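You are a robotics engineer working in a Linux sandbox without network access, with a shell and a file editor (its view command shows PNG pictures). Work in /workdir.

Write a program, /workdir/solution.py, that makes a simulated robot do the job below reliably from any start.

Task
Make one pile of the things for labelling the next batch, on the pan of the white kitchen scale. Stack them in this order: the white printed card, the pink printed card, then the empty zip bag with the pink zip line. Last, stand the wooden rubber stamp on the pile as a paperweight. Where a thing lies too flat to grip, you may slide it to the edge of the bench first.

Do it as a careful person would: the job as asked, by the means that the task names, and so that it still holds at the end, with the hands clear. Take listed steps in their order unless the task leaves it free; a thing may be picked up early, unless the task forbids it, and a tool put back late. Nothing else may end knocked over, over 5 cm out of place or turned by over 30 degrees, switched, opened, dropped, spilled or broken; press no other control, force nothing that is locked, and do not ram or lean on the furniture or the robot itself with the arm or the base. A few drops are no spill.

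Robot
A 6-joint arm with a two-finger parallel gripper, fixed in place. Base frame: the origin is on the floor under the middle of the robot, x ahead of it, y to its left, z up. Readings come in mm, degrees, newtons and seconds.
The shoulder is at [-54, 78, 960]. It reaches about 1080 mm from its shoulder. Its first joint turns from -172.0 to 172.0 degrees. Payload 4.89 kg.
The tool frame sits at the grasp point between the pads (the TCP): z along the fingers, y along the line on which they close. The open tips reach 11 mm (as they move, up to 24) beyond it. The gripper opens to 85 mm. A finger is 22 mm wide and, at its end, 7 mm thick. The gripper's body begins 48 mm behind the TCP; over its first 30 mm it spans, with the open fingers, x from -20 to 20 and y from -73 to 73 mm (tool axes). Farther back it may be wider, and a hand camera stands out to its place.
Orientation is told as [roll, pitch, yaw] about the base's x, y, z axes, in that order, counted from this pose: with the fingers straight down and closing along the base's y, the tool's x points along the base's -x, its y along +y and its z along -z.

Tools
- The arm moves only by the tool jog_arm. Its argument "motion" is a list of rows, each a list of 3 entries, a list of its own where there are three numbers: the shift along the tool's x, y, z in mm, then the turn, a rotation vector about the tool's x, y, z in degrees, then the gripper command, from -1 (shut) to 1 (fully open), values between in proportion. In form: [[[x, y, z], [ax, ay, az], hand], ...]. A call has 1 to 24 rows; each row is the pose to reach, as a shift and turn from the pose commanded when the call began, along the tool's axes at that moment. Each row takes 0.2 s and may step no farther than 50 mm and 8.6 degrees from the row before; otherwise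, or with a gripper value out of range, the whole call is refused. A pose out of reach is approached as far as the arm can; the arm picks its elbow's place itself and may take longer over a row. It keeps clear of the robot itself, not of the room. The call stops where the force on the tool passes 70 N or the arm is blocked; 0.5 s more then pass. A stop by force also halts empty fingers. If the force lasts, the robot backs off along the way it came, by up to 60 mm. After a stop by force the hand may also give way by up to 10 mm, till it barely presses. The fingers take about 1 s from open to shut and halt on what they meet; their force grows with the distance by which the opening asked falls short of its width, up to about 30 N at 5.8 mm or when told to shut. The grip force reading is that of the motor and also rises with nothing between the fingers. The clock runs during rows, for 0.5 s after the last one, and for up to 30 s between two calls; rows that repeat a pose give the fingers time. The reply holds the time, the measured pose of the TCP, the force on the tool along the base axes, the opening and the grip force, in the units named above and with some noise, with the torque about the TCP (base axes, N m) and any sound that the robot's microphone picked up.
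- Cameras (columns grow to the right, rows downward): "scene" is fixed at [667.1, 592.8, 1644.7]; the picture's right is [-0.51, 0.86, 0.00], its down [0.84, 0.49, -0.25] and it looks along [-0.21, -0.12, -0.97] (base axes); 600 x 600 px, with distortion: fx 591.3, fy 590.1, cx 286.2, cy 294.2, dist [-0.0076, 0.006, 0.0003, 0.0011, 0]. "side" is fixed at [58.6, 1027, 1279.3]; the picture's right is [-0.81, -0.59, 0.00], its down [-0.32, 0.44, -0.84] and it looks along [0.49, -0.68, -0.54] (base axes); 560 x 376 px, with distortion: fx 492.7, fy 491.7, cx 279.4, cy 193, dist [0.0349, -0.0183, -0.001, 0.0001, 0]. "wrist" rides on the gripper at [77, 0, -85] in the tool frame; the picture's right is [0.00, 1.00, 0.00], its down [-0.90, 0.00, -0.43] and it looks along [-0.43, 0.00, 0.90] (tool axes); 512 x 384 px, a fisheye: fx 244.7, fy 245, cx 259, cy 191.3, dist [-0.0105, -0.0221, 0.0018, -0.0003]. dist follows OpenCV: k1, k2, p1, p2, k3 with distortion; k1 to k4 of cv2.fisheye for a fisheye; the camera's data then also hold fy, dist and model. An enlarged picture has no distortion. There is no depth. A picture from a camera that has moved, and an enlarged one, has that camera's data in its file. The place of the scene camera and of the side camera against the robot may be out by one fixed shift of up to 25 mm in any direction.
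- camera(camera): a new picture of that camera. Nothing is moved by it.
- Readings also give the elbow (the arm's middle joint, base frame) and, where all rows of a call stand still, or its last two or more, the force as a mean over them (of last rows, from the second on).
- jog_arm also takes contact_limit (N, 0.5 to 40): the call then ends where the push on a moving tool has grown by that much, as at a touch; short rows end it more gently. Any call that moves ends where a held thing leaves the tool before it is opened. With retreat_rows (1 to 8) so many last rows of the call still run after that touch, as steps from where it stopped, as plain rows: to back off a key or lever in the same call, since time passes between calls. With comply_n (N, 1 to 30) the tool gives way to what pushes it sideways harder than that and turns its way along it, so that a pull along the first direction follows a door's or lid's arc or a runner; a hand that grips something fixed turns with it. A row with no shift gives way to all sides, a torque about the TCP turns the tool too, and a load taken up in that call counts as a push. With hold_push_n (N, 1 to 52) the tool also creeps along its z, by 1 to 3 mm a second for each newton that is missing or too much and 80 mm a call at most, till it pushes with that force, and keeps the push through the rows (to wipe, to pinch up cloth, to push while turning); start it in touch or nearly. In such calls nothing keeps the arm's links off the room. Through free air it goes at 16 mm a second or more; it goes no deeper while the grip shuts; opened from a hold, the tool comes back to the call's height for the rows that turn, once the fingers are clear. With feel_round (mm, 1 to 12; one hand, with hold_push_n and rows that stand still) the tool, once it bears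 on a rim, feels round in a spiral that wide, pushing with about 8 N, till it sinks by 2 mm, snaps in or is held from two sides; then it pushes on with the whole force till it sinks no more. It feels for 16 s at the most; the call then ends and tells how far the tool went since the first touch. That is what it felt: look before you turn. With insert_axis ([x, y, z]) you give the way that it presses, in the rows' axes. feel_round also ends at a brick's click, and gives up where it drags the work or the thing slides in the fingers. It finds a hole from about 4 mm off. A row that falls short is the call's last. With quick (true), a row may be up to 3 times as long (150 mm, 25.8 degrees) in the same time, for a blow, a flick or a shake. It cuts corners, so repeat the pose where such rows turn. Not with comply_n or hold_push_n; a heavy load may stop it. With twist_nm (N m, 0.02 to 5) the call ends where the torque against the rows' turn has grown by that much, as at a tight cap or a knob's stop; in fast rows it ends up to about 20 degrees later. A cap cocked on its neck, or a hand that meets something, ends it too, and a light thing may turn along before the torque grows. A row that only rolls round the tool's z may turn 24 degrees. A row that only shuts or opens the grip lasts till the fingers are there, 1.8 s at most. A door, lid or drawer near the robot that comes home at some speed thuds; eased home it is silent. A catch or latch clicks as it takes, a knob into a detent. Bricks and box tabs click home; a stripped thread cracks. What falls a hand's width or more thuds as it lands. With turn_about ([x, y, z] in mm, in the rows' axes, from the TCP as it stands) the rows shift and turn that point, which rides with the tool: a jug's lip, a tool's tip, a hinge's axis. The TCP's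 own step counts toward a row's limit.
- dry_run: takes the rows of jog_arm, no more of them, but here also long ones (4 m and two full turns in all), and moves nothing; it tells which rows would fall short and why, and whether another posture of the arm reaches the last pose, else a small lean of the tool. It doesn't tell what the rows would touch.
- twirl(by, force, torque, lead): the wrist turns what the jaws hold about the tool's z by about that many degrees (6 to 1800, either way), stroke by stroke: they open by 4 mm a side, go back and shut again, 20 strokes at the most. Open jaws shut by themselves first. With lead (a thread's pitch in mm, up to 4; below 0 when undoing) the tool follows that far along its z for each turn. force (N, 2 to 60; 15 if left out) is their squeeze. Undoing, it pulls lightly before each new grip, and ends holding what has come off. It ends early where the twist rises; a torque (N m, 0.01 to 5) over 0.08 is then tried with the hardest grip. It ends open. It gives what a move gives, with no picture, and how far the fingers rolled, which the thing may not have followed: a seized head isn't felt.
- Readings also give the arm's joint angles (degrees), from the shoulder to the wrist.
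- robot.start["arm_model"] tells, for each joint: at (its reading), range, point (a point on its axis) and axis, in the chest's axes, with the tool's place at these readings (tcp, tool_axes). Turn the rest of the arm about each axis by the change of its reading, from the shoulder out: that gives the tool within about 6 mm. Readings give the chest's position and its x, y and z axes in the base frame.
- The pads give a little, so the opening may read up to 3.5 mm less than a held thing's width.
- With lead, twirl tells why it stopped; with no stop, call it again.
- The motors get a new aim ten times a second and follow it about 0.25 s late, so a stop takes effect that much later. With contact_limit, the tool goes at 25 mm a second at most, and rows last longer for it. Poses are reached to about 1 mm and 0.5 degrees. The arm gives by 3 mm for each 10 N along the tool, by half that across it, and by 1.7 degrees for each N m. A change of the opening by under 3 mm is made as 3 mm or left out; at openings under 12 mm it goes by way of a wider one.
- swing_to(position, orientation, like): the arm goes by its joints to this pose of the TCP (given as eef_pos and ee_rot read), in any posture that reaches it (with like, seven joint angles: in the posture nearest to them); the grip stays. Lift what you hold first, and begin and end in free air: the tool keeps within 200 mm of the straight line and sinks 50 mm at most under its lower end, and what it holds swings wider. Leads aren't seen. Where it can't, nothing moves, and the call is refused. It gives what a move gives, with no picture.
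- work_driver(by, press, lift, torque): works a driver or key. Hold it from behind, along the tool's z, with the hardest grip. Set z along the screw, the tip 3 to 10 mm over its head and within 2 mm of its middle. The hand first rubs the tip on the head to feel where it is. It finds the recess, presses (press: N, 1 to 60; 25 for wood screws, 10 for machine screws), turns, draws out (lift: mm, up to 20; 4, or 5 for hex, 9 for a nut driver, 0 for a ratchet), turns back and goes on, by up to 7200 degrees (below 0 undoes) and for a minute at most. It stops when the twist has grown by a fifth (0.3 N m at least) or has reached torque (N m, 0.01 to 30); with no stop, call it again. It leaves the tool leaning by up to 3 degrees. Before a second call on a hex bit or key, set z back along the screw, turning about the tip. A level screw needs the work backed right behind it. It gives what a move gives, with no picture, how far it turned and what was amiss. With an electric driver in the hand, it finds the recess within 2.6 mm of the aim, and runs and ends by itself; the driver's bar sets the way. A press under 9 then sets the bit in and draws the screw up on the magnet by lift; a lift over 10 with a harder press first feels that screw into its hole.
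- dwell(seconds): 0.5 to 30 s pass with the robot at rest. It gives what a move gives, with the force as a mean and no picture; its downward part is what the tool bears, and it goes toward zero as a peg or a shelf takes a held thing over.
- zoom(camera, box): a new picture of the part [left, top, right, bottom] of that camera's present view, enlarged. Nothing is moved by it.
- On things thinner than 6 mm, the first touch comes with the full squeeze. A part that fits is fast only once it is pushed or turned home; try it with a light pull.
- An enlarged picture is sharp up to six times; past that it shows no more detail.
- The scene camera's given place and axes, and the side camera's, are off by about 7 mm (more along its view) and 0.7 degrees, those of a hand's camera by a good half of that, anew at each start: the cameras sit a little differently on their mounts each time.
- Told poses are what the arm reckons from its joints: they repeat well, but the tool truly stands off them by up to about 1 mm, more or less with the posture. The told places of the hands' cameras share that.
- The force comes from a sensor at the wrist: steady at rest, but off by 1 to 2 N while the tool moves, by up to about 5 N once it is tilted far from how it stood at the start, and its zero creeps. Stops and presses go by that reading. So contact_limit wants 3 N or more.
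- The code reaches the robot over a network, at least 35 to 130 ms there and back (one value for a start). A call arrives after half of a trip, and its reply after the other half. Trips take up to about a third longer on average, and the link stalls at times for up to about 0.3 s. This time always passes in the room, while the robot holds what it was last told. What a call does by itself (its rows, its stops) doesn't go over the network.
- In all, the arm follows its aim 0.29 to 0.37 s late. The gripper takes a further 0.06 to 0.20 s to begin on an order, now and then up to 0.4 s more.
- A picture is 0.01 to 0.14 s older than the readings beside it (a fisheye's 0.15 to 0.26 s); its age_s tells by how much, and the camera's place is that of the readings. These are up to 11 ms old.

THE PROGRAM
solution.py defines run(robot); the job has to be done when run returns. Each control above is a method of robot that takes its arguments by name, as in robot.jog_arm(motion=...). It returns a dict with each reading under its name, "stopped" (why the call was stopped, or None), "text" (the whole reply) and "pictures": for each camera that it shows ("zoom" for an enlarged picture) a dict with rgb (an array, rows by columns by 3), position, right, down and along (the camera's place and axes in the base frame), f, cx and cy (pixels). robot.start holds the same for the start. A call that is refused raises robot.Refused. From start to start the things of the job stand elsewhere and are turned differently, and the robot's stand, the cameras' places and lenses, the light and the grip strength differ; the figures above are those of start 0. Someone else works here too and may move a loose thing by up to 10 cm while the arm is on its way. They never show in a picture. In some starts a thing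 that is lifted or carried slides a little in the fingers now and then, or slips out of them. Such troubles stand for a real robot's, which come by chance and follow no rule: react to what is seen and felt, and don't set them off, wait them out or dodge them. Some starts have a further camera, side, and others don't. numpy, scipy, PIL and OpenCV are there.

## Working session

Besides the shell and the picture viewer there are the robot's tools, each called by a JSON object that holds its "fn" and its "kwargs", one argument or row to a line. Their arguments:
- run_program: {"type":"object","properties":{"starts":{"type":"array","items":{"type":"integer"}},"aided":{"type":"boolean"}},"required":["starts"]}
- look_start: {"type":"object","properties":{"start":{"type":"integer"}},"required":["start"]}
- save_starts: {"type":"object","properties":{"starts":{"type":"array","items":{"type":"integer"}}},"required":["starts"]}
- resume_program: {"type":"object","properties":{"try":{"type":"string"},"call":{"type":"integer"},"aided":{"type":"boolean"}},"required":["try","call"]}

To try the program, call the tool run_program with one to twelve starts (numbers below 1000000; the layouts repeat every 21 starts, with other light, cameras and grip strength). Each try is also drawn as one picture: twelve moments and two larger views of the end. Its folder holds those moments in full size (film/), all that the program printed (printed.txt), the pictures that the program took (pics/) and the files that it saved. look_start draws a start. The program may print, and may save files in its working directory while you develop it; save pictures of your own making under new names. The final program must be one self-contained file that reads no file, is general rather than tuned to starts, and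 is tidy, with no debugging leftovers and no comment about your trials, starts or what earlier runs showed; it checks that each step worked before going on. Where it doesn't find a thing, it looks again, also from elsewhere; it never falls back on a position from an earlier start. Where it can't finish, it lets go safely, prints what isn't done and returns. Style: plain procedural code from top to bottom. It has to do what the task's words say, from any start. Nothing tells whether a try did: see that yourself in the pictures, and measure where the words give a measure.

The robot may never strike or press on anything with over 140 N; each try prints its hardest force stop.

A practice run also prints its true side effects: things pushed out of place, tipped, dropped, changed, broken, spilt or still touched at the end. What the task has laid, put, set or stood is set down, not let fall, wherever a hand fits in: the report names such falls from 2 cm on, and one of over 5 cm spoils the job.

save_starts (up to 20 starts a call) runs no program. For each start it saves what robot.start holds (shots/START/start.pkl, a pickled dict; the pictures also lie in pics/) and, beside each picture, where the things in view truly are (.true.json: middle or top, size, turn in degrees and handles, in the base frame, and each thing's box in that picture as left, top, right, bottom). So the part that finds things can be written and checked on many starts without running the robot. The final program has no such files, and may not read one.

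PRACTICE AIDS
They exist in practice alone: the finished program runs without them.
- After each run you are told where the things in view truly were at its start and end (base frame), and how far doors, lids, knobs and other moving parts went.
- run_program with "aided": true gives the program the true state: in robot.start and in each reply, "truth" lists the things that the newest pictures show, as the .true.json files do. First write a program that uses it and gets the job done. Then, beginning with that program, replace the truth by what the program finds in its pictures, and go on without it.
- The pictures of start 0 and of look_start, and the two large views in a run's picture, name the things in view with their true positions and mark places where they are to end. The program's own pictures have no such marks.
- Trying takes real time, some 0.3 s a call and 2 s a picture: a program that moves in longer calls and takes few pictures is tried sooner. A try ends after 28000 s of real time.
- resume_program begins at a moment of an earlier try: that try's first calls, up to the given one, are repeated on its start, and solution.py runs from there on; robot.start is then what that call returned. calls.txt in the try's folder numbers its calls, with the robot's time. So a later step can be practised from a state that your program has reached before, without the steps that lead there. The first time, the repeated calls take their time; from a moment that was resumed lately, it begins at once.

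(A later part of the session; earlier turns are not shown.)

```bash
cd /workdir && cat w/dev.py w/f_moved.py w/f_topple.py
```

```text
# ======================= DEV TAIL =======================
import builtins, time as _time, traceback
np.set_printoptions(precision=1, suppress=True, linewidth=200)
_T = {}; _N = [0]; _J = [None]
def LOG(*a):
    with open('log.txt', 'a') as f: builtins.print(*a, file=f)
def _note(r):
    t = r.get('truth')
    if not t: return
    for x in (t['things'] if isinstance(t, dict) else t):
        if 'cracker' in x['name']: continue
        key = 'centre' if 'centre' in x else 'top' if 'top' in x else None
        old = _T.get(x['name'])
        if old and key and np.linalg.norm(np.array(old[key]) - x[key]) > 2.5:
            LOG('        * true', x['name'], old[key], '->', x[key], x.get('yaw', ''), x.get('tilt', ''), x.get('lies_open', ''), x.get('top_z', ''))
        _T[x['name']] = x
class _Spy:
    def __init__(s, robot): s.r = robot; s.start = robot.start; s.Refused = robot.Refused; _note(robot.start)
    def __getattr__(s, name):
        def call(**kw):
            r = getattr(s.r, name)(**kw); _N[0] += 1
            if name == 'jog_arm':
                LOG('   #%d t%.1f' % (_N[0], r['time']), 'p', r['eef_pos'], 'r', r['ee_rot'], 'F', r['force'], 'o', r['opening'], r['finger_force'], len(kw['motion']), {k: v for k, v in kw.items() if k != 'motion'} or '', (r['stopped'] or '')[:90], r.get('sound') or '')
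                if r['stopped'] and 'contact_limit' not in kw: builtins.print('STOP', r['stopped'][:150])
            else: LOG('   #%d' % _N[0], name, kw)
            _note(r); return r
        return call
def _short(v):
    if isinstance(v, float): return round(v, 2)
    if isinstance(v, np.ndarray): return np.round(v, 1).tolist() if v.size < 8 else '..'
    if isinstance(v, (list, tuple)): return [_short(x) for x in v]
    if isinstance(v, SimpleNamespace): return (v.name, _short(v.centre), _short(float(v.yaw))) if hasattr(v, 'name') else (_short(v.place), _short(float(getattr(v, 'yaw', 0))), v.upright, _short(float(getattr(v, 'score', 0)))) if hasattr(v, 'upright') else '_'
    if isinstance(v, dict): return '_'
    if isinstance(v, np.generic): return _short(v.item())
    return v
def _wrap(name, loud=False):
    f = globals()[name]
    def g(*a, **k):
        if a and isinstance(a[0], SimpleNamespace) and hasattr(a[0], 'robot'): _J[0] = a[0]
        if loud: LOG('>>', name, *[_short(x) for x in a[1:]])
        t = _time.process_time(); r = f(*a, **k)
        LOG(' ', name, *[_short(x) for x in a if isinstance(x, SimpleNamespace) and hasattr(x, 'name')], '=', _short(r), '(%.1fs)' % (_time.process_time() - t))
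        if name in ('track_scale', 'learn_scale'): LOG('    scale', _short(a[0].scale), _short(a[0].scale_yaw))
        if name == 'calibrate': LOG('    mount', np.round(a[0].mount, 2).tolist())
        if name in ('search_sheet', 'let_go', 'raise_stamp'): builtins.print('EVENT', name, _short(a[1:]))
        return r
    globals()[name] = g
for _n in 'outlines marked_places pinkness has_zip_line find_edge fit_stamp spot_stamp calibrate learn_sheets track_scale learn_scale spot_sheet is_sheet way_to_edge'.split(): _wrap(_n)
for _n in 'sight_sheet search_sheet drag scoop lay search_stamp raise_stamp take_stamp stand_stamp let_go'.split(): _wrap(_n, True)
_run = run
def run(robot):
    _run(_Spy(robot))

_pile = pile_sheet; _drag = drag; _scoop = scoop; _lay = lay; _weigh = weigh_down
_R = [None]; _ONCE = set()
def _vec(lo, hi):
    return _R[0].uniform(lo, hi) * heading(_R[0].uniform(0, 360))
def pile_sheet(job, sheet):
    if _R[0] is None: _R[0] = np.random.default_rng(int(abs(job.robot.start['eef_pos'][1]) * 10))
    old = sheet.centre, sheet.yaw
    sight_sheet(job, sheet)
    for _ in range(500):
        goal, yaw = sheet.centre + _vec(60, 100), sheet.yaw + _R[0].uniform(-30, 30)
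        others = [(o.size, o.centre, o.yaw) for o in job.sheets if o is not sheet] + [(SCALE, job.scale, 0), ((260, 60, 0), job.scale + [0, 125, 0], 0)]
        if job.stamp is not None: others.append(((130., 130., 65.), job.stamp.place, 0))
        ok = all(outside(rim(sheet.size, sheet.centre + t * (goal - sheet.centre), sheet.yaw + t * (yaw - sheet.yaw))[0], *o).min() > 3 for o in others for t in (.25, .5, .75, 1))
        if ok and inland(job, goal) > 55: break
    LOG('FAULT move', goal, yaw)
    _drag(job, sheet, [(goal, yaw)]); rise(job, BENCH + HOVER)
    sheet.centre, sheet.yaw = old
    _pile(job, sheet)
def drag(job, sheet, way):
    if ('d', sheet.name) not in _ONCE and _R[0].random() < .3:
        v = _vec(40, 100); v[0] = abs(v[0]) * .5; LOG('FAULT belief before drag', v); sheet.centre = sheet.centre + v; way = way_to_edge(job, sheet)
    _ONCE.add(('d', sheet.name))
    return _drag(job, sheet, way)
def scoop(job, sheet):
    if ('s', sheet.name) not in _ONCE and _R[0].random() < .5:
        v = np.array([0, _R[0].choice([-1, 1]) * _R[0].choice([22, 28, 70]), 0]); LOG('FAULT belief before scoop', v); sheet.centre = sheet.centre + v
    _ONCE.add(('s', sheet.name))
    return _scoop(job, sheet)
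def lay(job, sheet, depth):
    if _R[0].random() < .5:
        v = _vec(70, 100); v[0] = min(v[0], 30); v[1] = max(v[1], -60); LOG('FAULT belief scale', v); job.scale = job.scale + v
    return _lay(job, sheet, depth)
def weigh_down(job):
    if job.stamp is not None: v = _vec(70, 100); v[0] = min(v[0], 10); job.stamp.place = job.stamp.place + v
    v = _vec(70, 100); v[0] = min(v[0], 30); v[1] = max(v[1], -60); LOG('FAULT belief scale', v); job.scale = job.scale + v
    _weigh(job)

def pile_sheet(job, sheet): pass
_weigh = weigh_down
def weigh_down(job):
    axes = leaning(0, 20)
    if job.stamp is None: search_stamp(job)
    travel(job, over_knob(job, axes, 130), axes, WIDE, 900); sight_stamp(job)
    rng = np.random.default_rng(int(abs(job.stamp.place[1]) * 10))
    END = rng.random() < 0.2
    LOG('END', END)
    phi = wrapped(job.stamp.yaw + 90 * END, 180)
    axes = leaning(phi, 35)
    move(job, over_knob(job, axes, 100), axes, 70); move(job, over_knob(job, axes, 0), pace=15); set_fingers(job, 0)
    p = tool_pose(job)[0]
    q = at_level(ashore(job, job.scale, 130), p[2] + 30) - [0, 60, 0]
    yaw = rng.uniform(-130, 170)
    SCALE_TOO = job.robot.start['eef_pos'][0] % 1 < 0.0
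    lean = -55 if END else -45
    follow(job, [(p + 30 * UP, axes, 0, 12), (q, axes, 0, 25), (q, leaning(yaw/2, 0), 0, 25), (q, leaning(yaw, 0), 0, 25), (q - 55 * UP, leaning(yaw, lean), 0, 25)])
    set_fingers(job, 85); move(job, q + 60 * UP); move(job, q + 60 * UP, leaning(yaw/2, 0)); move(job, q + 60 * UP, leaning(0, 20))
    job.stamp.place = at_level(q, BENCH)
    _weigh(job)
```

```bash
cd /workdir && grep -n ">> \|FAULT\|\* true\|spot_sheet\|marked_places" runs/019_start33/log.txt | cut -c1-220 | head -150
```

```text
55:>> sight_sheet ('white card', [490.2, 661.1, 721.0], 3.78)
59:  spot_sheet ('white card', [490.7, 660.6, 721.0], 3.9) = True (0.1s)
61:FAULT move [429.3 667.8 721. ] 23.943162122332797
62:>> drag ('white card', [490.7, 660.6, 721.0], 3.9) [[[429.3, 667.8, 721.0], 23.94]]
67:        * true spare white card [490.0, 660.0, 721.0] -> [431.0, 669.0, 721.0]   1.0 721.0
71:>> sight_sheet ('white card', [490.2, 661.1, 721.0], 3.78)
80:  spot_sheet ('white card', [431.0, 668.9, 721.0], 24.03) = True (0.1s)
82:>> sight_sheet ('white card', [431.0, 668.9, 721.0], 24.03)
86:  spot_sheet ('white card', [430.7, 669.0, 721.0], 23.9) = True (0.1s)
89:FAULT belief before drag [15.3 46.4  0. ]
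91:>> drag ('white card', [446.0, 715.4, 721.0], 23.9) [[[446.0, 645.4, 721.0], np.float64(0.0)], [[393.9, 645.4, 721.0], np.float64(0.0)]]
97:>> sight_sheet ('white card', [446.0, 715.4, 721.0], 23.9)
106:  spot_sheet ('white card', [430.3, 669.0, 721.0], 23.99) = True (0.1s)
108:>> sight_sheet ('white card', [430.3, 669.0, 721.0], 23.99)
112:  spot_sheet ('white card', [430.4, 668.9, 721.0], 23.82) = True (0.1s)
115:>> drag ('white card', [430.4, 668.9, 721.0], 23.82) [[[393.9, 668.9, 721.0], np.float64(-0.0)]]
120:        * true spare white card [430.0, 668.0, 721.0] -> [396.0, 669.0, 720.0]   1.0 721.0
123:>> sight_sheet ('white card', [393.9, 668.9, 721.0], -0.0)
127:  spot_sheet ('white card', [396.3, 669.3, 721.0], -0.54) = True (0.1s)
129:FAULT belief before scoop [ 0 28  0]
130:>> scoop ('white card', [396.3, 697.3, 721.0], -0.54)
134:        * true spare white card [396.0, 669.0, 721.0] -> [396.0, 669.0, 728.0]   1.0 734.0
136:        * true spare white card [396.0, 669.0, 728.0] -> [404.0, 668.0, 736.0]   1.0 756.0
138:>> lay ('white card', [396.3, 697.3, 721.0], -0.54) 32.59
140:        * true spare white card [404.0, 668.0, 736.0] -> [787.0, 467.0, 814.0]   0.67 861.0
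146:        * true spare white card [787.0, 467.0, 814.0] -> [771.0, 465.0, 774.0]   0.87 815.0
148:        * true spare white card [771.0, 465.0, 774.0] -> [770.0, 463.0, 740.0]   1.0 741.0
150:>> sight_sheet ('white card', [774.4, 495.5, 739.0], -0.24)
158:  marked_places ('white card', [774.4, 495.5, 739.0], -0.24) = [[[770.4, 463.5, 739.0], -3.0, 0.95], [[743.4, 523.5, 739.0], 177.0, 0.67]] (0.6s)
162:  spot_sheet ('white card', [770.4, 463.5, 739.0], -3.0) = True (0.6s)
164:>> drag ('white card', [770.4, 463.5, 739.0], -3.0) [[[773.7, 496.2, 739.0], np.float64(-0.11)]]
168:        * true spare white card [771.0, 464.0, 739.0] -> [768.0, 460.0, 740.0]   1.0 741.0
170:>> sight_sheet ('white card', [770.4, 463.5, 739.0], -3.0)
178:  marked_places ('white card', [770.4, 463.5, 739.0], -3.0) = [[[767.4, 459.5, 739.0], -3.0, 0.97]] (0.6s)
184:  spot_sheet ('white card', [767.4, 459.5, 739.0], -3.0) = True (0.7s)
186:>> drag ('white card', [767.4, 459.5, 739.0], -3.0) [[[773.6, 495.8, 739.0], np.float64(-0.0)]]
190:        * true spare white card [768.0, 460.0, 739.0] -> [765.0, 457.0, 740.0]   1.0 741.0
192:>> sight_sheet ('white card', [767.4, 459.5, 739.0], -3.0)
200:  marked_places ('white card', [767.4, 459.5, 739.0], -3.0) = [[[765.4, 456.5, 739.0], -3.0, 0.98]] (0.5s)
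206:  spot_sheet ('white card', [765.4, 456.5, 739.0], -3.0) = True (0.6s)
208:>> drag ('white card', [765.4, 456.5, 739.0], -3.0) [[[774.1, 495.0, 739.0], np.float64(-0.14)]]
212:        * true spare white card [765.0, 457.0, 740.0] -> [763.0, 452.0, 740.0]   1.0 741.0
214:>> sight_sheet ('white card', [765.4, 456.5, 739.0], -3.0)
222:  marked_places ('white card', [765.4, 456.5, 739.0], -3.0) = [[[763.4, 451.5, 739.0], -3.0, 0.97]] (0.5s)
228:  spot_sheet ('white card', [763.4, 451.5, 739.0], -3.0) = True (0.6s)
230:>> drag ('white card', [763.4, 451.5, 739.0], -3.0) [[[773.6, 495.7, 739.0], np.float64(-0.24)]]
234:        * true spare white card [763.0, 452.0, 740.0] -> [762.0, 448.0, 740.0]   1.0 741.0
236:>> sight_sheet ('white card', [763.4, 451.5, 739.0], -3.0)
244:  marked_places ('white card', [763.4, 451.5, 739.0], -3.0) = [[[762.4, 447.5, 739.0], -3.0, 0.97]] (0.6s)
250:  spot_sheet ('white card', [762.4, 447.5, 739.0], -3.0) = True (0.6s)
252:>> drag ('white card', [762.4, 447.5, 739.0], -3.0) [[[773.8, 494.0, 739.0], np.float64(-0.5)]]
257:>> sight_sheet ('white card', [762.4, 447.5, 739.0], -3.0)
265:  marked_places ('white card', [762.4, 447.5, 739.0], -3.0) = [[[762.4, 447.5, 739.0], -3.0, 0.98]] (0.6s)
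271:  spot_sheet ('white card', [762.4, 447.5, 739.0], -3.0) = True (0.6s)
273:>> drag ('white card', [762.4, 447.5, 739.0], -3.0) [[[774.3, 493.3, 739.0], np.float64(-0.53)]]
276:        * true spare white card [762.0, 448.0, 740.0] -> [764.0, 451.0, 739.0]   1.0 740.0
278:        * true spare white card [764.0, 451.0, 739.0] -> [762.0, 447.0, 740.0]   1.0 741.0
280:>> sight_sheet ('white card', [762.4, 447.5, 739.0], -3.0)
288:  marked_places ('white card', [762.4, 447.5, 739.0], -3.0) = [[[761.4, 446.5, 739.0], -3.0, 0.96]] (0.6s)
294:  spot_sheet ('white card', [761.4, 446.5, 739.0], -3.0) = True (0.7s)
296:>> drag ('white card', [761.4, 446.5, 739.0], -3.0) [[[773.4, 494.0, 739.0], np.float64(-0.58)]]
299:        * true spare white card [762.0, 447.0, 740.0] -> [764.0, 451.0, 739.0]   1.0 739.0
302:        * true spare white card [764.0, 451.0, 739.0] -> [774.0, 494.0, 738.0]   1.0 739.0
305:>> sight_sheet ('white card', [773.4, 494.0, 739.0], -0.58)
313:  marked_places ('white card', [773.4, 494.0, 739.0], -0.58) = [[[774.4, 494.0, 739.0], 0.0, 0.97], [[732.4, 553.0, 739.0], -180.0, 0.86]] (0.6s)
319:  spot_sheet ('white card', [774.4, 494.0, 739.0], 0.0) = True (0.7s)
321:>> sight_sheet ('pink card', [490.2, 561.6, 721.0], -0.2)
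325:  spot_sheet ('pink card', [490.2, 560.9, 721.0], -0.18) = True (0.0s)
327:FAULT move [548.2 629.8 721. ] 26.445128349999276
328:>> drag ('pink card', [490.2, 560.9, 721.0], -0.18) [[[548.2, 629.8, 721.0], 26.45]]
333:        * true batch card [490.0, 560.0, 721.0] -> [549.0, 628.0, 721.0]   1.0 721.0
337:>> sight_sheet ('pink card', [490.2, 561.6, 721.0], -0.2)
347:  marked_places ('pink card', [490.2, 561.6, 721.0], -0.2) = [[[549.2, 627.6, 721.0], 27.0, 0.94]] (0.6s)
353:  spot_sheet ('pink card', [490.2, 561.6, 721.0], -0.2) = False (0.7s)
355:>> search_sheet ('pink card', [490.2, 561.6, 721.0], -0.2)
369:  marked_places ('pink card', [490.2, 561.6, 721.0], -0.2) = [[[549.6, 628.9, 721.0], 27.0, 0.98], [[483.6, 660.9, 721.0], -153.0, 0.84]] (0.6s)
378:  spot_sheet ('pink card', [490.2, 561.6, 721.0], -0.2) = False (0.7s)
381:  marked_places ('pink card', [490.2, 561.6, 721.0], -0.2) = [] (0.6s)
382:  spot_sheet ('pink card', [490.2, 561.6, 721.0], -0.2) = False (0.6s)
385:  marked_places ('pink card', [490.2, 561.6, 721.0], -0.2) = [] (0.6s)
386:  spot_sheet ('pink card', [490.2, 561.6, 721.0], -0.2) = False (0.6s)
389:  marked_places ('pink card', [490.2, 561.6, 721.0], -0.2) = [[[773.8, 495.7, 739.0], 0.0, 0.96], [[730.8, 553.7, 739.0], -180.0, 0.84]] (0.5s)
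400:  spot_sheet ('pink card', [490.2, 561.6, 721.0], -0.2) = False (0.7s)
408:  marked_places ('pink card', [490.2, 561.6, 721.0], -0.2) = [[[549.2, 629.6, 721.0], 27.0, 0.98]] (0.5s)
414:  spot_sheet ('pink card', [490.2, 561.6, 721.0], -0.2) = False (0.6s)
417:  marked_places ('pink card', [490.2, 561.6, 721.0], -0.2) = [[[774.5, 495.9, 739.0], 0.0, 0.93], [[730.5, 553.9, 739.0], -180.0, 0.84]] (0.5s)
428:  spot_sheet ('pink card', [490.2, 561.6, 721.0], -0.2) = False (0.6s)
439:  spot_sheet ('pink card', [548.9, 628.7, 721.0], 25.95) = True (0.1s)
441:>> sight_sheet ('pink card', [548.9, 628.7, 721.0], 25.95)
445:  spot_sheet ('pink card', [549.6, 628.4, 721.0], 25.97) = True (0.0s)
448:>> drag ('pink card', [549.6, 628.4, 721.0], 25.97) [[[393.9, 628.4, 721.0], np.float64(-0.0)]]
453:        * true batch card [549.0, 628.0, 721.0] -> [396.0, 629.0, 720.0]   1.0 721.0
456:>> sight_sheet ('pink card', [393.9, 628.4, 721.0], -0.0)
460:  spot_sheet ('pink card', [395.1, 628.6, 721.0], -0.2) = True (0.0s)
462:FAULT belief before scoop [ 0 70  0]
463:>> scoop ('pink card', [395.1, 698.6, 721.0], -0.2)
470:>> sight_sheet ('pink card', [395.1, 698.6, 721.0], -0.2)
480:  marked_places ('pink card', [395.1, 698.6, 721.0], -0.2) = [[[395.1, 628.6, 721.0], 0.0, 0.97], [[325.1, 693.6, 721.0], 171.0, 0.67]] (0.5s)
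489:  spot_sheet ('pink card', [395.1, 698.6, 721.0], -0.2) = False (0.7s)
491:>> search_sheet ('pink card', [395.1, 698.6, 721.0], -0.2)
503:  spot_sheet ('pink card', [393.9, 629.3, 721.0], -0.66) = True (0.1s)
505:>> sight_sheet ('pink card', [393.9, 629.3, 721.0], -0.66)
509:  spot_sheet ('pink card', [395.4, 628.5, 721.0], -0.21) = True (0.1s)
511:>> scoop ('pink card', [395.4, 628.5, 721.0], -0.21)
515:        * true batch card [394.0, 628.0, 721.0] -> [395.0, 628.0, 729.0]   1.0 735.0
517:        * true batch card [395.0, 628.0, 729.0] -> [403.0, 628.0, 735.0]   1.0 756.0
519:FAULT belief scale [  8.6 -60.    0. ]
520:>> lay ('pink card', [395.4, 628.5, 721.0], -0.21) 33.6
522:        * true batch card [403.0, 628.0, 735.0] -> [780.0, 447.0, 815.0]   0.71 862.0
524:        * true batch card [780.0, 447.0, 815.0] -> [798.0, 435.0, 816.0]   0.67 864.0
530:        * true batch card [798.0, 435.0, 816.0] -> [796.0, 495.0, 815.0]   0.71 863.0
536:        * true batch card [796.0, 495.0, 815.0] -> [777.0, 495.0, 775.0]   0.84 816.0
538:        * true spare white card [774.0, 493.0, 739.0] -> [777.0, 494.0, 740.0]   1.0 741.0
539:        * true batch card [777.0, 495.0, 775.0] -> [776.0, 496.0, 740.0]   1.0 742.0
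541:>> sight_sheet ('pink card', [774.3, 496.7, 739.0], 0.08)
549:  marked_places ('pink card', [774.3, 496.7, 739.0], 0.08) = [[[776.3, 496.7, 739.0], 0.0, 0.97], [[733.3, 554.7, 739.0], -180.0, 0.82]] (0.5s)
555:  spot_sheet ('pink card', [776.3, 496.7, 739.0], 0.0) = True (0.6s)
557:>> sight_sheet ('zip bag', [510.2, 780.5, 721.0], 1.85)
561:  spot_sheet ('zip bag', [510.2, 780.9, 721.0], 1.94) = True (0.0s)
563:FAULT move [454.6 834.2 721. ] -7.418855883499612
564:>> drag ('zip bag', [510.2, 780.9, 721.0], 1.94) [[[454.6, 834.2, 721.0], -7.42]]
569:        * true large zip bag [508.0, 780.0, 721.0] -> [453.0, 832.0, 721.0]   1.0 726.0
573:>> sight_sheet ('zip bag', [510.2, 780.5, 721.0], 1.85)
580:  spot_sheet ('zip bag', [454.7, 832.4, 721.0], -7.1) = True (0.1s)
582:>> sight_sheet ('zip bag', [454.7, 832.4, 721.0], -7.1)
586:  spot_sheet ('zip bag', [454.9, 832.3, 721.0], -7.08) = True (0.1s)
589:>> drag ('zip bag', [454.9, 832.3, 721.0], -7.08) [[[400.9, 832.3, 721.0], np.float64(0.0)]]
594:        * true large zip bag [452.0, 832.0, 721.0] -> [400.0, 831.0, 720.0]   1.0 724.0
597:>> sight_sheet ('zip bag', [400.9, 832.3, 721.0], 0.0)
601:  spot_sheet ('zip bag', [402.5, 831.7, 721.0], -0.08) = True (0.0s)
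603:FAULT belief before scoop [ 0 22  0]
604:>> scoop ('zip bag', [402.5, 853.7, 721.0], -0.08)
609:        * true large zip bag [400.0, 831.0, 722.0] -> [408.0, 831.0, 729.0]   0.99 753.0
611:>> lay ('zip bag', [402.5, 853.7, 721.0], -0.08) 22.61
613:        * true large zip bag [408.0, 831.0, 729.0] -> [711.0, 589.0, 835.0]   0.36 885.0
615:        * true large zip bag [711.0, 589.0, 835.0] -> [833.0, 474.0, 830.0]   0.32 883.0
621:        * true large zip bag [833.0, 474.0, 830.0] -> [773.0, 473.0, 760.0]   0.89 797.0
623:        * true large zip bag [773.0, 473.0, 760.0] -> [769.0, 473.0, 741.0]   1.0 743.0
625:>> sight_sheet ('zip bag', [775.0, 495.4, 739.0], -0.18)
633:  marked_places ('zip bag', [775.0, 495.4, 739.0], -0.18) = [[[772.0, 475.4, 739.0], -3.0, 0.99], [[770.0, 435.4, 739.0], -3.0, 0.72], [[774.0, 515.4, 739.0], -3.0, 0.72]] (0.6s)
634:  spot_sheet ('zip bag', [774.0, 515.4, 739.0], -3.0) = True (0.6s)
636:>> drag ('zip bag', [774.0, 515.4, 739.0], -3.0) [[[773.9, 496.1, 739.0], np.float64(-0.17)]]
641:        * true spare white card [777.0, 494.0, 739.0] -> [779.0, 475.0, 738.0]   1.0 739.0
642:        * true batch card [776.0, 496.0, 739.0] -> [778.0, 478.0, 739.0]   1.0 740.0
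643:        * true large zip bag [770.0, 473.0, 740.0] -> [773.0, 454.0, 740.0]   1.0 741.0
646:>> sight_sheet ('zip bag', [773.9, 496.1, 739.0], -0.17)
654:  marked_places ('zip bag', [773.9, 496.1, 739.0], -0.17) = [[[774.9, 454.1, 739.0], 0.0, 0.99], [[774.9, 494.1, 739.0], 0.0, 0.72]] (0.5s)
655:  spot_sheet ('zip bag', [774.9, 494.1, 739.0], 0.0) = True (0.6s)
657:FAULT belief scale [ 30.  -49.5   0. ]
658:>> search_stamp
```

```bash
cd /workdir && sed -n '20,54p;150,190p;292,304p;337,378p;470,503p' runs/019_start33/log.txt | cut -c1-230
```

```text
  outlines = [[[510.6, 779.9, 721.0], 1.82, 0.97]] (0.0s)
  calibrate = True (0.3s)
    mount [-0.52, -0.41, -1.51, -0.06, 0.07, 0.09]
  outlines = [[[490.2, 561.6, 721.0], -0.2, 0.98]] (0.0s)
   #9 zoom {'camera': 'wrist', 'box': [112, 39, 204, 175]}
  has_zip_line = False (0.0s)
   #10 zoom {'camera': 'wrist', 'box': [132, 85, 178, 136]}
   #11 zoom {'camera': 'wrist', 'box': [132, 85, 178, 136]}
   #12 zoom {'camera': 'wrist', 'box': [132, 85, 178, 136]}
  pinkness = 0.21 (0.0s)
  outlines = [[[490.2, 661.1, 721.0], 3.78, 0.98]] (0.0s)
   #13 zoom {'camera': 'wrist', 'box': [195, 34, 304, 175]}
  has_zip_line = False (0.0s)
   #14 zoom {'camera': 'wrist', 'box': [226, 80, 278, 130]}
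   #15 zoom {'camera': 'wrist', 'box': [226, 80, 278, 130]}
   #16 zoom {'camera': 'wrist', 'box': [226, 80, 278, 130]}
  pinkness = -0.04 (0.0s)
  outlines = [[[510.2, 780.5, 721.0], 1.85, 0.97]] (0.0s)
   #17 zoom {'camera': 'wrist', 'box': [321, 60, 409, 191]}
  has_zip_line = True (0.0s)
  learn_sheets = True (0.2s)
  find_edge = [[366.4, 667.4, 720.0], np.float64(0.0)] (0.4s)
  outlines = [[[752.6, 496.3, 738.0], -0.36, 0.62]] (0.2s)
   #18 t17.5 p [757.7, 517.9, 1025.5] r [0.2, -0.3, 0.3] F [-0.8, -0.2, 0.1] o 85.2 0.1 14   
   #19 camera {'camera': 'wrist'}
  outlines = [[[754.8, 495.9, 738.0], -0.18, 0.95]] (0.1s)
  learn_scale = None (0.3s)
    scale [754.8, 495.9, 738.0] -0.18
  fit_stamp = ([690.3, 1065.0, 720.0], 87.64, True, 0.5) (0.1s)
  fit_stamp = ([667.4, 1060.8, 720.0], -18.67, False, 0.59) (0.1s)
  fit_stamp = ([667.5, 1059.4, 720.0], -22.74, False, 0.55) (0.1s)
  fit_stamp = ([741.2, 845.5, 720.0], -11.08, True, 0.3) (0.0s)
  fit_stamp = ([753.7, 916.6, 720.0], 270.24, False, 0.35) (0.1s)
  fit_stamp = ([729.2, 878.4, 720.0], -32.4, False, 0.36) (0.1s)
  spot_stamp = None (0.6s)
>> sight_sheet ('white card', [774.4, 495.5, 739.0], -0.24)
   #61 t80.0 p [774.8, 440.5, 870.6] r [-0.1, -0.2, -89.7] F [-0.4, -0.1, -0.9] o 85.2 0.1 9   
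   #62 camera {'camera': 'wrist'}
  outlines = [[[755.7, 496.2, 738.0], -0.11, 0.98]] (0.1s)
  track_scale = True (0.1s)
    scale [755.7, 496.2, 738.0] -0.11
  outlines = [] (0.0s)
   #63 zoom {'camera': 'wrist', 'box': [142, 0, 376, 215]}
  marked_places ('white card', [774.4, 495.5, 739.0], -0.24) = [[[770.4, 463.5, 739.0], -3.0, 0.95], [[743.4, 523.5, 739.0], 177.0, 0.67]] (0.6s)
   #64 zoom {'camera': 'wrist', 'box': [227, 116, 282, 168]}
  pinkness = -0.01 (0.0s)
  is_sheet ('white card', [774.4, 495.5, 739.0], -0.24) = True (0.0s)
  spot_sheet ('white card', [770.4, 463.5, 739.0], -3.0) = True (0.6s)
  sight_sheet ('white card', [770.4, 463.5, 739.0], -3.0) = True (0.7s)
>> drag ('white card', [770.4, 463.5, 739.0], -3.0) [[[773.7, 496.2, 739.0], np.float64(-0.11)]]
   #65 t82.8 p [770.1, 463.9, 772.5] r [0.3, 0.0, -92.8] F [-0.5, 0.4, -0.2] o 30.1 0.1 5   
   #66 t84.7 p [773.3, 467.2, 765.2] r [1.2, 0.5, -92.7] F [0.2, 0.3, -0.6] o 30.1 0.1 6 {'contact_limit': 3}  
   #67 t85.8 p [770.9, 463.5, 772.4] r [0.3, 0.1, -92.8] F [-0.3, -0.1, -0.8] o 30.1 0.1 2   
        * true spare white card [771.0, 464.0, 739.0] -> [768.0, 460.0, 740.0]   1.0 741.0
  drag ('white card', [770.4, 463.5, 739.0], -3.0) = None (0.1s)
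>> sight_sheet ('white card', [770.4, 463.5, 739.0], -3.0)
   #68 t87.9 p [770.8, 408.7, 870.3] r [-0.1, 0.0, -90.1] F [0.3, 0.6, 0.2] o 84.9 0.1 7   
   #69 camera {'camera': 'wrist'}
  outlines = [[[755.6, 495.8, 738.0], -0.0, 0.75]] (0.1s)
  track_scale = True (0.1s)
    scale [755.6, 495.8, 738.0] -0.0
  outlines = [] (0.0s)
   #70 zoom {'camera': 'wrist', 'box': [141, 0, 376, 216]}
  marked_places ('white card', [770.4, 463.5, 739.0], -3.0) = [[[767.4, 459.5, 739.0], -3.0, 0.97]] (0.6s)
   #71 zoom {'camera': 'wrist', 'box': [227, 85, 283, 140]}
   #72 zoom {'camera': 'wrist', 'box': [227, 85, 283, 140]}
   #73 zoom {'camera': 'wrist', 'box': [227, 85, 283, 140]}
  pinkness = -0.01 (0.0s)
  is_sheet ('white card', [770.4, 463.5, 739.0], -3.0) = True (0.0s)
  spot_sheet ('white card', [767.4, 459.5, 739.0], -3.0) = True (0.7s)
  sight_sheet ('white card', [767.4, 459.5, 739.0], -3.0) = True (0.7s)
>> drag ('white card', [767.4, 459.5, 739.0], -3.0) [[[773.6, 495.8, 739.0], np.float64(-0.0)]]
   #74 t90.9 p [767.2, 459.9, 772.4] r [-0.3, -0.1, -93.3] F [0.1, -0.1, -0.2] o 30.4 0.1 5   
   #75 t92.8 p [769.3, 463.2, 764.9] r [0.6, 0.3, -93.2] F [-0.2, -0.3, -0.8] o 30.4 0.0 6 {'contact_limit': 3}  
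   #76 t93.9 p [767.3, 459.9, 771.9] r [-0.3, -0.1, -93.3] F [-0.4, 1.3, -0.4] o 30.4 0.1 2   
        * true spare white card [768.0, 460.0, 739.0] -> [765.0, 457.0, 740.0]   1.0 741.0
  pinkness = -0.01 (0.0s)
  is_sheet ('white card', [762.4, 447.5, 739.0], -3.0) = True (0.0s)
  spot_sheet ('white card', [761.4, 446.5, 739.0], -3.0) = True (0.7s)
  sight_sheet ('white card', [761.4, 446.5, 739.0], -3.0) = True (0.8s)
>> drag ('white card', [761.4, 446.5, 739.0], -3.0) [[[773.4, 494.0, 739.0], np.float64(-0.58)]]
   #119 t131.4 p [761.7, 446.6, 772.2] r [0.2, 0.1, -93.0] F [-0.2, 0.1, -0.5] o 30.1 0.1 5   
   #120 t133.9 p [763.6, 450.5, 763.2] r [0.9, 0.2, -92.7] F [-0.6, -0.7, 2.5] o 30.1 0.0 6 {'contact_limit': 3} stopped in row 6: the force on the tool changed by as much as was asked; the commanded pos 
        * true spare white card [762.0, 447.0, 740.0] -> [764.0, 451.0, 739.0]   1.0 739.0
   #121 camera {'camera': 'wrist'}
   #122 t136.5 p [773.6, 493.6, 763.0] r [0.1, 0.0, -90.6] F [-0.6, -1.0, 5.2] o 30.1 0.7 9 {'hold_push_n': 5}  
        * true spare white card [764.0, 451.0, 739.0] -> [774.0, 494.0, 738.0]   1.0 739.0
   #123 t137.6 p [773.3, 493.5, 779.9] r [0.1, 0.1, -90.6] F [0.6, 0.3, -0.5] o 30.1 0.0 2   
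  drag ('white card', [773.4, 494.0, 739.0], -0.58) = None (0.1s)
>> sight_sheet ('pink card', [490.2, 561.6, 721.0], -0.2)
   #138 t155.1 p [490.1, 506.6, 869.2] r [0.2, 0.2, -89.8] F [-0.5, -0.3, -1.0] o 30.4 0.1 6   
   #139 camera {'camera': 'wrist'}
  outlines = [[[549.2, 627.4, 721.0], 25.69, 0.93]] (0.1s)
   #140 zoom {'camera': 'wrist', 'box': [295, 18, 345, 70]}
   #141 zoom {'camera': 'wrist', 'box': [295, 18, 345, 70]}
   #142 zoom {'camera': 'wrist', 'box': [295, 18, 345, 70]}
  pinkness = -0.01 (0.0s)
  is_sheet ('pink card', [490.2, 561.6, 721.0], -0.2) = False (0.0s)
   #143 zoom {'camera': 'wrist', 'box': [148, 0, 368, 208]}
  marked_places ('pink card', [490.2, 561.6, 721.0], -0.2) = [[[549.2, 627.6, 721.0], 27.0, 0.94]] (0.6s)
   #144 zoom {'camera': 'wrist', 'box': [295, 17, 345, 69]}
   #145 zoom {'camera': 'wrist', 'box': [295, 17, 345, 69]}
   #146 zoom {'camera': 'wrist', 'box': [295, 17, 345, 69]}
  pinkness = 0.01 (0.0s)
  is_sheet ('pink card', [490.2, 561.6, 721.0], -0.2) = False (0.0s)
  spot_sheet ('pink card', [490.2, 561.6, 721.0], -0.2) = False (0.7s)
  sight_sheet ('pink card', [490.2, 561.6, 721.0], -0.2) = False (0.7s)
>> search_sheet ('pink card', [490.2, 561.6, 721.0], -0.2)
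   #147 t160.9 p [537.8, 560.9, 1025.3] r [-0.2, 0.1, -0.1] F [0.0, -0.6, -0.2] o 85.2 0.1 18   
   #148 camera {'camera': 'wrist'}
  outlines = [[[751.5, 495.8, 738.0], 0.24, 0.64]] (0.1s)
  track_scale = True (0.1s)
    scale [751.5, 495.8, 738.0] 0.24
  outlines = [[[548.6, 627.9, 721.0], 25.88, 0.94], [[510.1, 774.3, 721.0], 1.74, 0.69], [[689.9, 469.3, 721.0], -90.17, 0.39], [[714.8, 541.7, 721.0], -0.17, 0.35]] (0.1s)
  outlines = [[[548.6, 627.9, 721.0], 25.88, 0.94]] (0.0s)
   #149 zoom {'camera': 'wrist', 'box': [284, 122, 315, 152]}
   #150 zoom {'camera': 'wrist', 'box': [284, 122, 315, 152]}
   #151 zoom {'camera': 'wrist', 'box': [284, 122, 315, 152]}
  pinkness = -0.02 (0.0s)
  is_sheet ('pink card', [490.2, 561.6, 721.0], -0.2) = False (0.0s)
   #152 zoom {'camera': 'wrist', 'box': [231, 70, 365, 197]}
  marked_places ('pink card', [490.2, 561.6, 721.0], -0.2) = [[[549.6, 628.9, 721.0], 27.0, 0.98], [[483.6, 660.9, 721.0], -153.0, 0.84]] (0.6s)
   #153 zoom {'camera': 'wrist', 'box': [285, 123, 316, 153]}
   #154 zoom {'camera': 'wrist', 'box': [285, 123, 316, 153]}
   #155 zoom {'camera': 'wrist', 'box': [285, 123, 316, 153]}
  pinkness = -0.01 (0.0s)
  is_sheet ('pink card', [490.2, 561.6, 721.0], -0.2) = False (0.0s)
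   #156 zoom {'camera': 'wrist', 'box': [306, 83, 337, 115]}
  pinkness = -0.81 (0.0s)
  is_sheet ('pink card', [490.2, 561.6, 721.0], -0.2) = False (0.0s)
  spot_sheet ('pink card', [490.2, 561.6, 721.0], -0.2) = False (0.7s)
>> sight_sheet ('pink card', [395.1, 698.6, 721.0], -0.2)
   #197 t201.2 p [395.8, 644.2, 870.2] r [0.0, -0.3, -90.0] F [-1.2, 0.3, -0.1] o 30.4 0.0 15   
   #198 camera {'camera': 'wrist'}
  outlines = [[[395.0, 629.2, 721.0], -0.63, 0.87]] (0.1s)
   #199 zoom {'camera': 'wrist', 'box': [234, 151, 282, 195]}
   #200 zoom {'camera': 'wrist', 'box': [234, 151, 282, 195]}
   #201 zoom {'camera': 'wrist', 'box': [234, 151, 282, 195]}
  pinkness = 0.04 (0.0s)
  is_sheet ('pink card', [395.1, 698.6, 721.0], -0.2) = False (0.0s)
   #202 zoom {'camera': 'wrist', 'box': [148, 0, 368, 207]}
  marked_places ('pink card', [395.1, 698.6, 721.0], -0.2) = [[[395.1, 628.6, 721.0], 0.0, 0.97], [[325.1, 693.6, 721.0], 171.0, 0.67]] (0.5s)
   #203 zoom {'camera': 'wrist', 'box': [234, 151, 283, 195]}
   #204 zoom {'camera': 'wrist', 'box': [234, 151, 283, 195]}
   #205 zoom {'camera': 'wrist', 'box': [234, 151, 283, 195]}
  pinkness = 0.03 (0.0s)
  is_sheet ('pink card', [395.1, 698.6, 721.0], -0.2) = False (0.0s)
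   #206 zoom {'camera': 'wrist', 'box': [162, 87, 212, 139]}
  pinkness = -0.74 (0.0s)
  is_sheet ('pink card', [395.1, 698.6, 721.0], -0.2) = False (0.0s)
  spot_sheet ('pink card', [395.1, 698.6, 721.0], -0.2) = False (0.7s)
  sight_sheet ('pink card', [395.1, 698.6, 721.0], -0.2) = False (0.7s)
>> search_sheet ('pink card', [395.1, 698.6, 721.0], -0.2)
   #207 t207.3 p [442.2, 698.8, 1024.7] r [0.2, 0.3, 0.1] F [-0.6, -0.5, -0.5] o 84.9 0.2 19   
   #208 camera {'camera': 'wrist'}
  outlines = [[[750.9, 495.6, 738.0], -0.24, 0.33]] (0.1s)
  track_scale = True (0.1s)
    scale [750.9, 495.6, 738.0] -0.24
  outlines = [[[393.9, 629.2, 721.0], -0.5, 0.89], [[509.4, 774.9, 721.0], 1.75, 0.69]] (0.1s)
  outlines = [[[393.9, 629.3, 721.0], -0.66, 0.89]] (0.0s)
   #209 zoom {'camera': 'wrist', 'box': [198, 87, 230, 118]}
   #210 zoom {'camera': 'wrist', 'box': [198, 87, 230, 118]}
  pinkness = 0.13 (0.0s)
  is_sheet ('pink card', [395.1, 698.6, 721.0], -0.2) = True (0.0s)
  spot_sheet ('pink card', [393.9, 629.3, 721.0], -0.66) = True (0.1s)
```

```bash
cd /workdir && ls runs/019_start33/pics | head -100 | tr '\n' ' '; cat w/t6.py; cat w/util.py; cat w/mont.py
```

```text
000_scene.json 000_scene.png 000_side.json 000_side.png 000_wrist.json 000_wrist.png 002_scene.json 002_scene.png 004_wrist.json 004_wrist.png 007_wrist.json 007_wrist.png 009_wrist.json 009_wrist.png 010_zoom.json 010_zoom.png 011_zoom.json 011_zoom.png 012_zoom.json 012_zoom.png 013_zoom.json 013_zoom.png 014_zoom.json 014_zoom.png 015_zoom.json 015_zoom.png 016_zoom.json 016_zoom.png 017_zoom.json 017_zoom.png 019_zoom.json 019_zoom.png 021_wrist.json 021_wrist.png 024_wrist.json 024_wrist.png 027_wrist.json 027_wrist.png 033_wrist.json 033_wrist.png 034_zoom.json 034_zoom.png 035_zoom.json 035_zoom.png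 036_zoom.json 036_zoom.png 039_wrist.json 039_wrist.png 042_wrist.json 042_wrist.png 046_wrist.json 046_wrist.png 047_zoom.json 047_zoom.png 048_zoom.json 048_zoom.png 049_zoom.json 049_zoom.png 051_wrist.json 051_wrist.png 055_wrist.json 055_wrist.png 060_wrist.json 060_wrist.png 068_wrist.json 068_wrist.png 073_wrist.json 073_wrist.png 074_zoom.json 074_zoom.png 075_zoom.json 075_zoom.png 082_wrist.json 082_wrist.png 083_zoom.json 083_zoom.png 084_zoom.json 084_zoom.png 085_zoom.json 085_zoom.png 086_zoom.json 086_zoom.png 092_wrist.json 092_wrist.png 093_zoom.json 093_zoom.png 094_zoom.json 094_zoom.png 095_zoom.json 095_zoom.png 096_zoom.json 096_zoom.png 102_wrist.json 102_wrist.png 104_zoom.json 104_zoom.png 105_zoom.json 105_zoom.png 106_zoom.json 106_zoom.png import sys; sys.path.insert(0,'/workdir/w')
import numpy as np, cv2, glob, json, re, ast
from util import load
import sol
from types import SimpleNamespace as NS
def cams(d):
    """yield (pic, following log lines) for each wrist camera call"""
    L=open(d+'/log.txt').read().split('\n'); fs=[f for f in sorted(glob.glob(d+'/pics/*wrist.png')) if '000_' not in f]
    idx=[i for i,l in enumerate(L) if "camera {'camera': 'wrist'}" in l]
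    mount=[ast.literal_eval(l.split('mount')[1].strip()) for l in L if l.startswith('    mount')][-1]
    for f,i in zip(fs,idx):
        j=i+1
        while j<len(L) and not L[j].startswith('   #'): j+=1
        yield f,np.array(mount),L[i+1:j]

if __name__=='__main__':
  F=sol.fit_stamp; got=[]
  def rec(*a):
      r=F(*a); got.append((a[3],r)); return r
  sol.fit_stamp=rec
  for d in sys.argv[1:]:
    out=[]; T=open(d+'/log.txt').read()
    num=lambda l:[float(x) for x in re.findall(r'-?\d+\.\d+',l)]
    e=num([l for l in T.split('\n') if 'find_edge' in l][-1]); sc=num([l for l in T.split('\n') if l.startswith('    scale')][-1])
    job=NS(edge=np.array(e[:3]),inward=(e+[0])[3],scale=np.array(sc[:3]),scale_yaw=(sc+[0])[3])
    C=list(cams(d))
    for k,(f,m,ls) in enumerate(C):
        sp=[l for l in ls if l.startswith('  spot_stamp')]
        if not sp: continue
        far=any('learn_scale' in l for l in ls)
        pic=sol.remounted(load(C[0][0] if far else f),m); got.clear()
        far=far or pic['position'][2]>1050
        r=sol.spot_stamp(job,pic,pic['position']+[0 if far else 140,0,0],650 if far else 200)
        if r is None: out.append('None(%d)'%max([100*g.score for _,g in got],default=0)); continue
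        near=[(k,g) for k,g in got if sol.apart(g.place,r.place)<80]; other=[g.score for k,g in got if sol.apart(g.place,r.place)>=80]
        b=[max([100*g.score for k,g in near if k==kk],default=0) for kk in('upright','side','end')]
        out.append('%s%d/%d/%d|%d(%s)'%('F' if far else '',*b,100*max(other,default=0),'%.0f'%sol.apart(r.place,num(sp[0])) if 'None' not in sp[0] else 'new'))
    print(d[5:],*out)
import sys, json, numpy as np, cv2, pickle
sys.path.insert(0,'/workdir/w')
from lib import project
from PIL import Image
def load(f):
    f=f.replace('.png','')
    p=json.load(open(f+'.json'))
    for k in('position','right','down','along'): p[k]=np.array(p[k],float)
    p['rgb']=np.array(Image.open(f+'.png').convert('RGB')); return p
def rect(p,x0,x1,y0,y1,z,s=1.):
    X,Y=np.meshgrid(np.arange(x0,x1,s),np.arange(y0,y1,s),indexing='ij')
    u=project(p,np.stack([X,Y,X*0+z],-1)).astype(np.float32)
    return cv2.remap(p['rgb'],u[...,0],u[...,1],cv2.INTER_LINEAR)
import sys
from PIL import Image, ImageDraw
out=sys.argv[1]; n=int(sys.argv[2]); w=int(sys.argv[3]); fs=sys.argv[4:]
ims=[Image.open(f).convert('RGB') for f in fs]
ims=[i.resize((w,int(i.height*w/i.width))) for i in ims]
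rows=[ims[i:i+n] for i in range(0,len(ims),n)]
M=Image.new('RGB',(w*n,sum(max(i.height for i in r) for r in rows)))
y=0;k=0
for r in rows:
    for j,i in enumerate(r):
        M.paste(i,(j*w,y)); ImageDraw.Draw(M).text((j*w+3,y+3),fs[k].split('/')[-1][:-4] if 'runs' not in fs[k] else fs[k].split('/')[1][:14]+' '+fs[k].split('/')[-1][:-4],fill=(255,255,0)); k+=1
    y+=max(i.height for i in r)
M.save(out)
```

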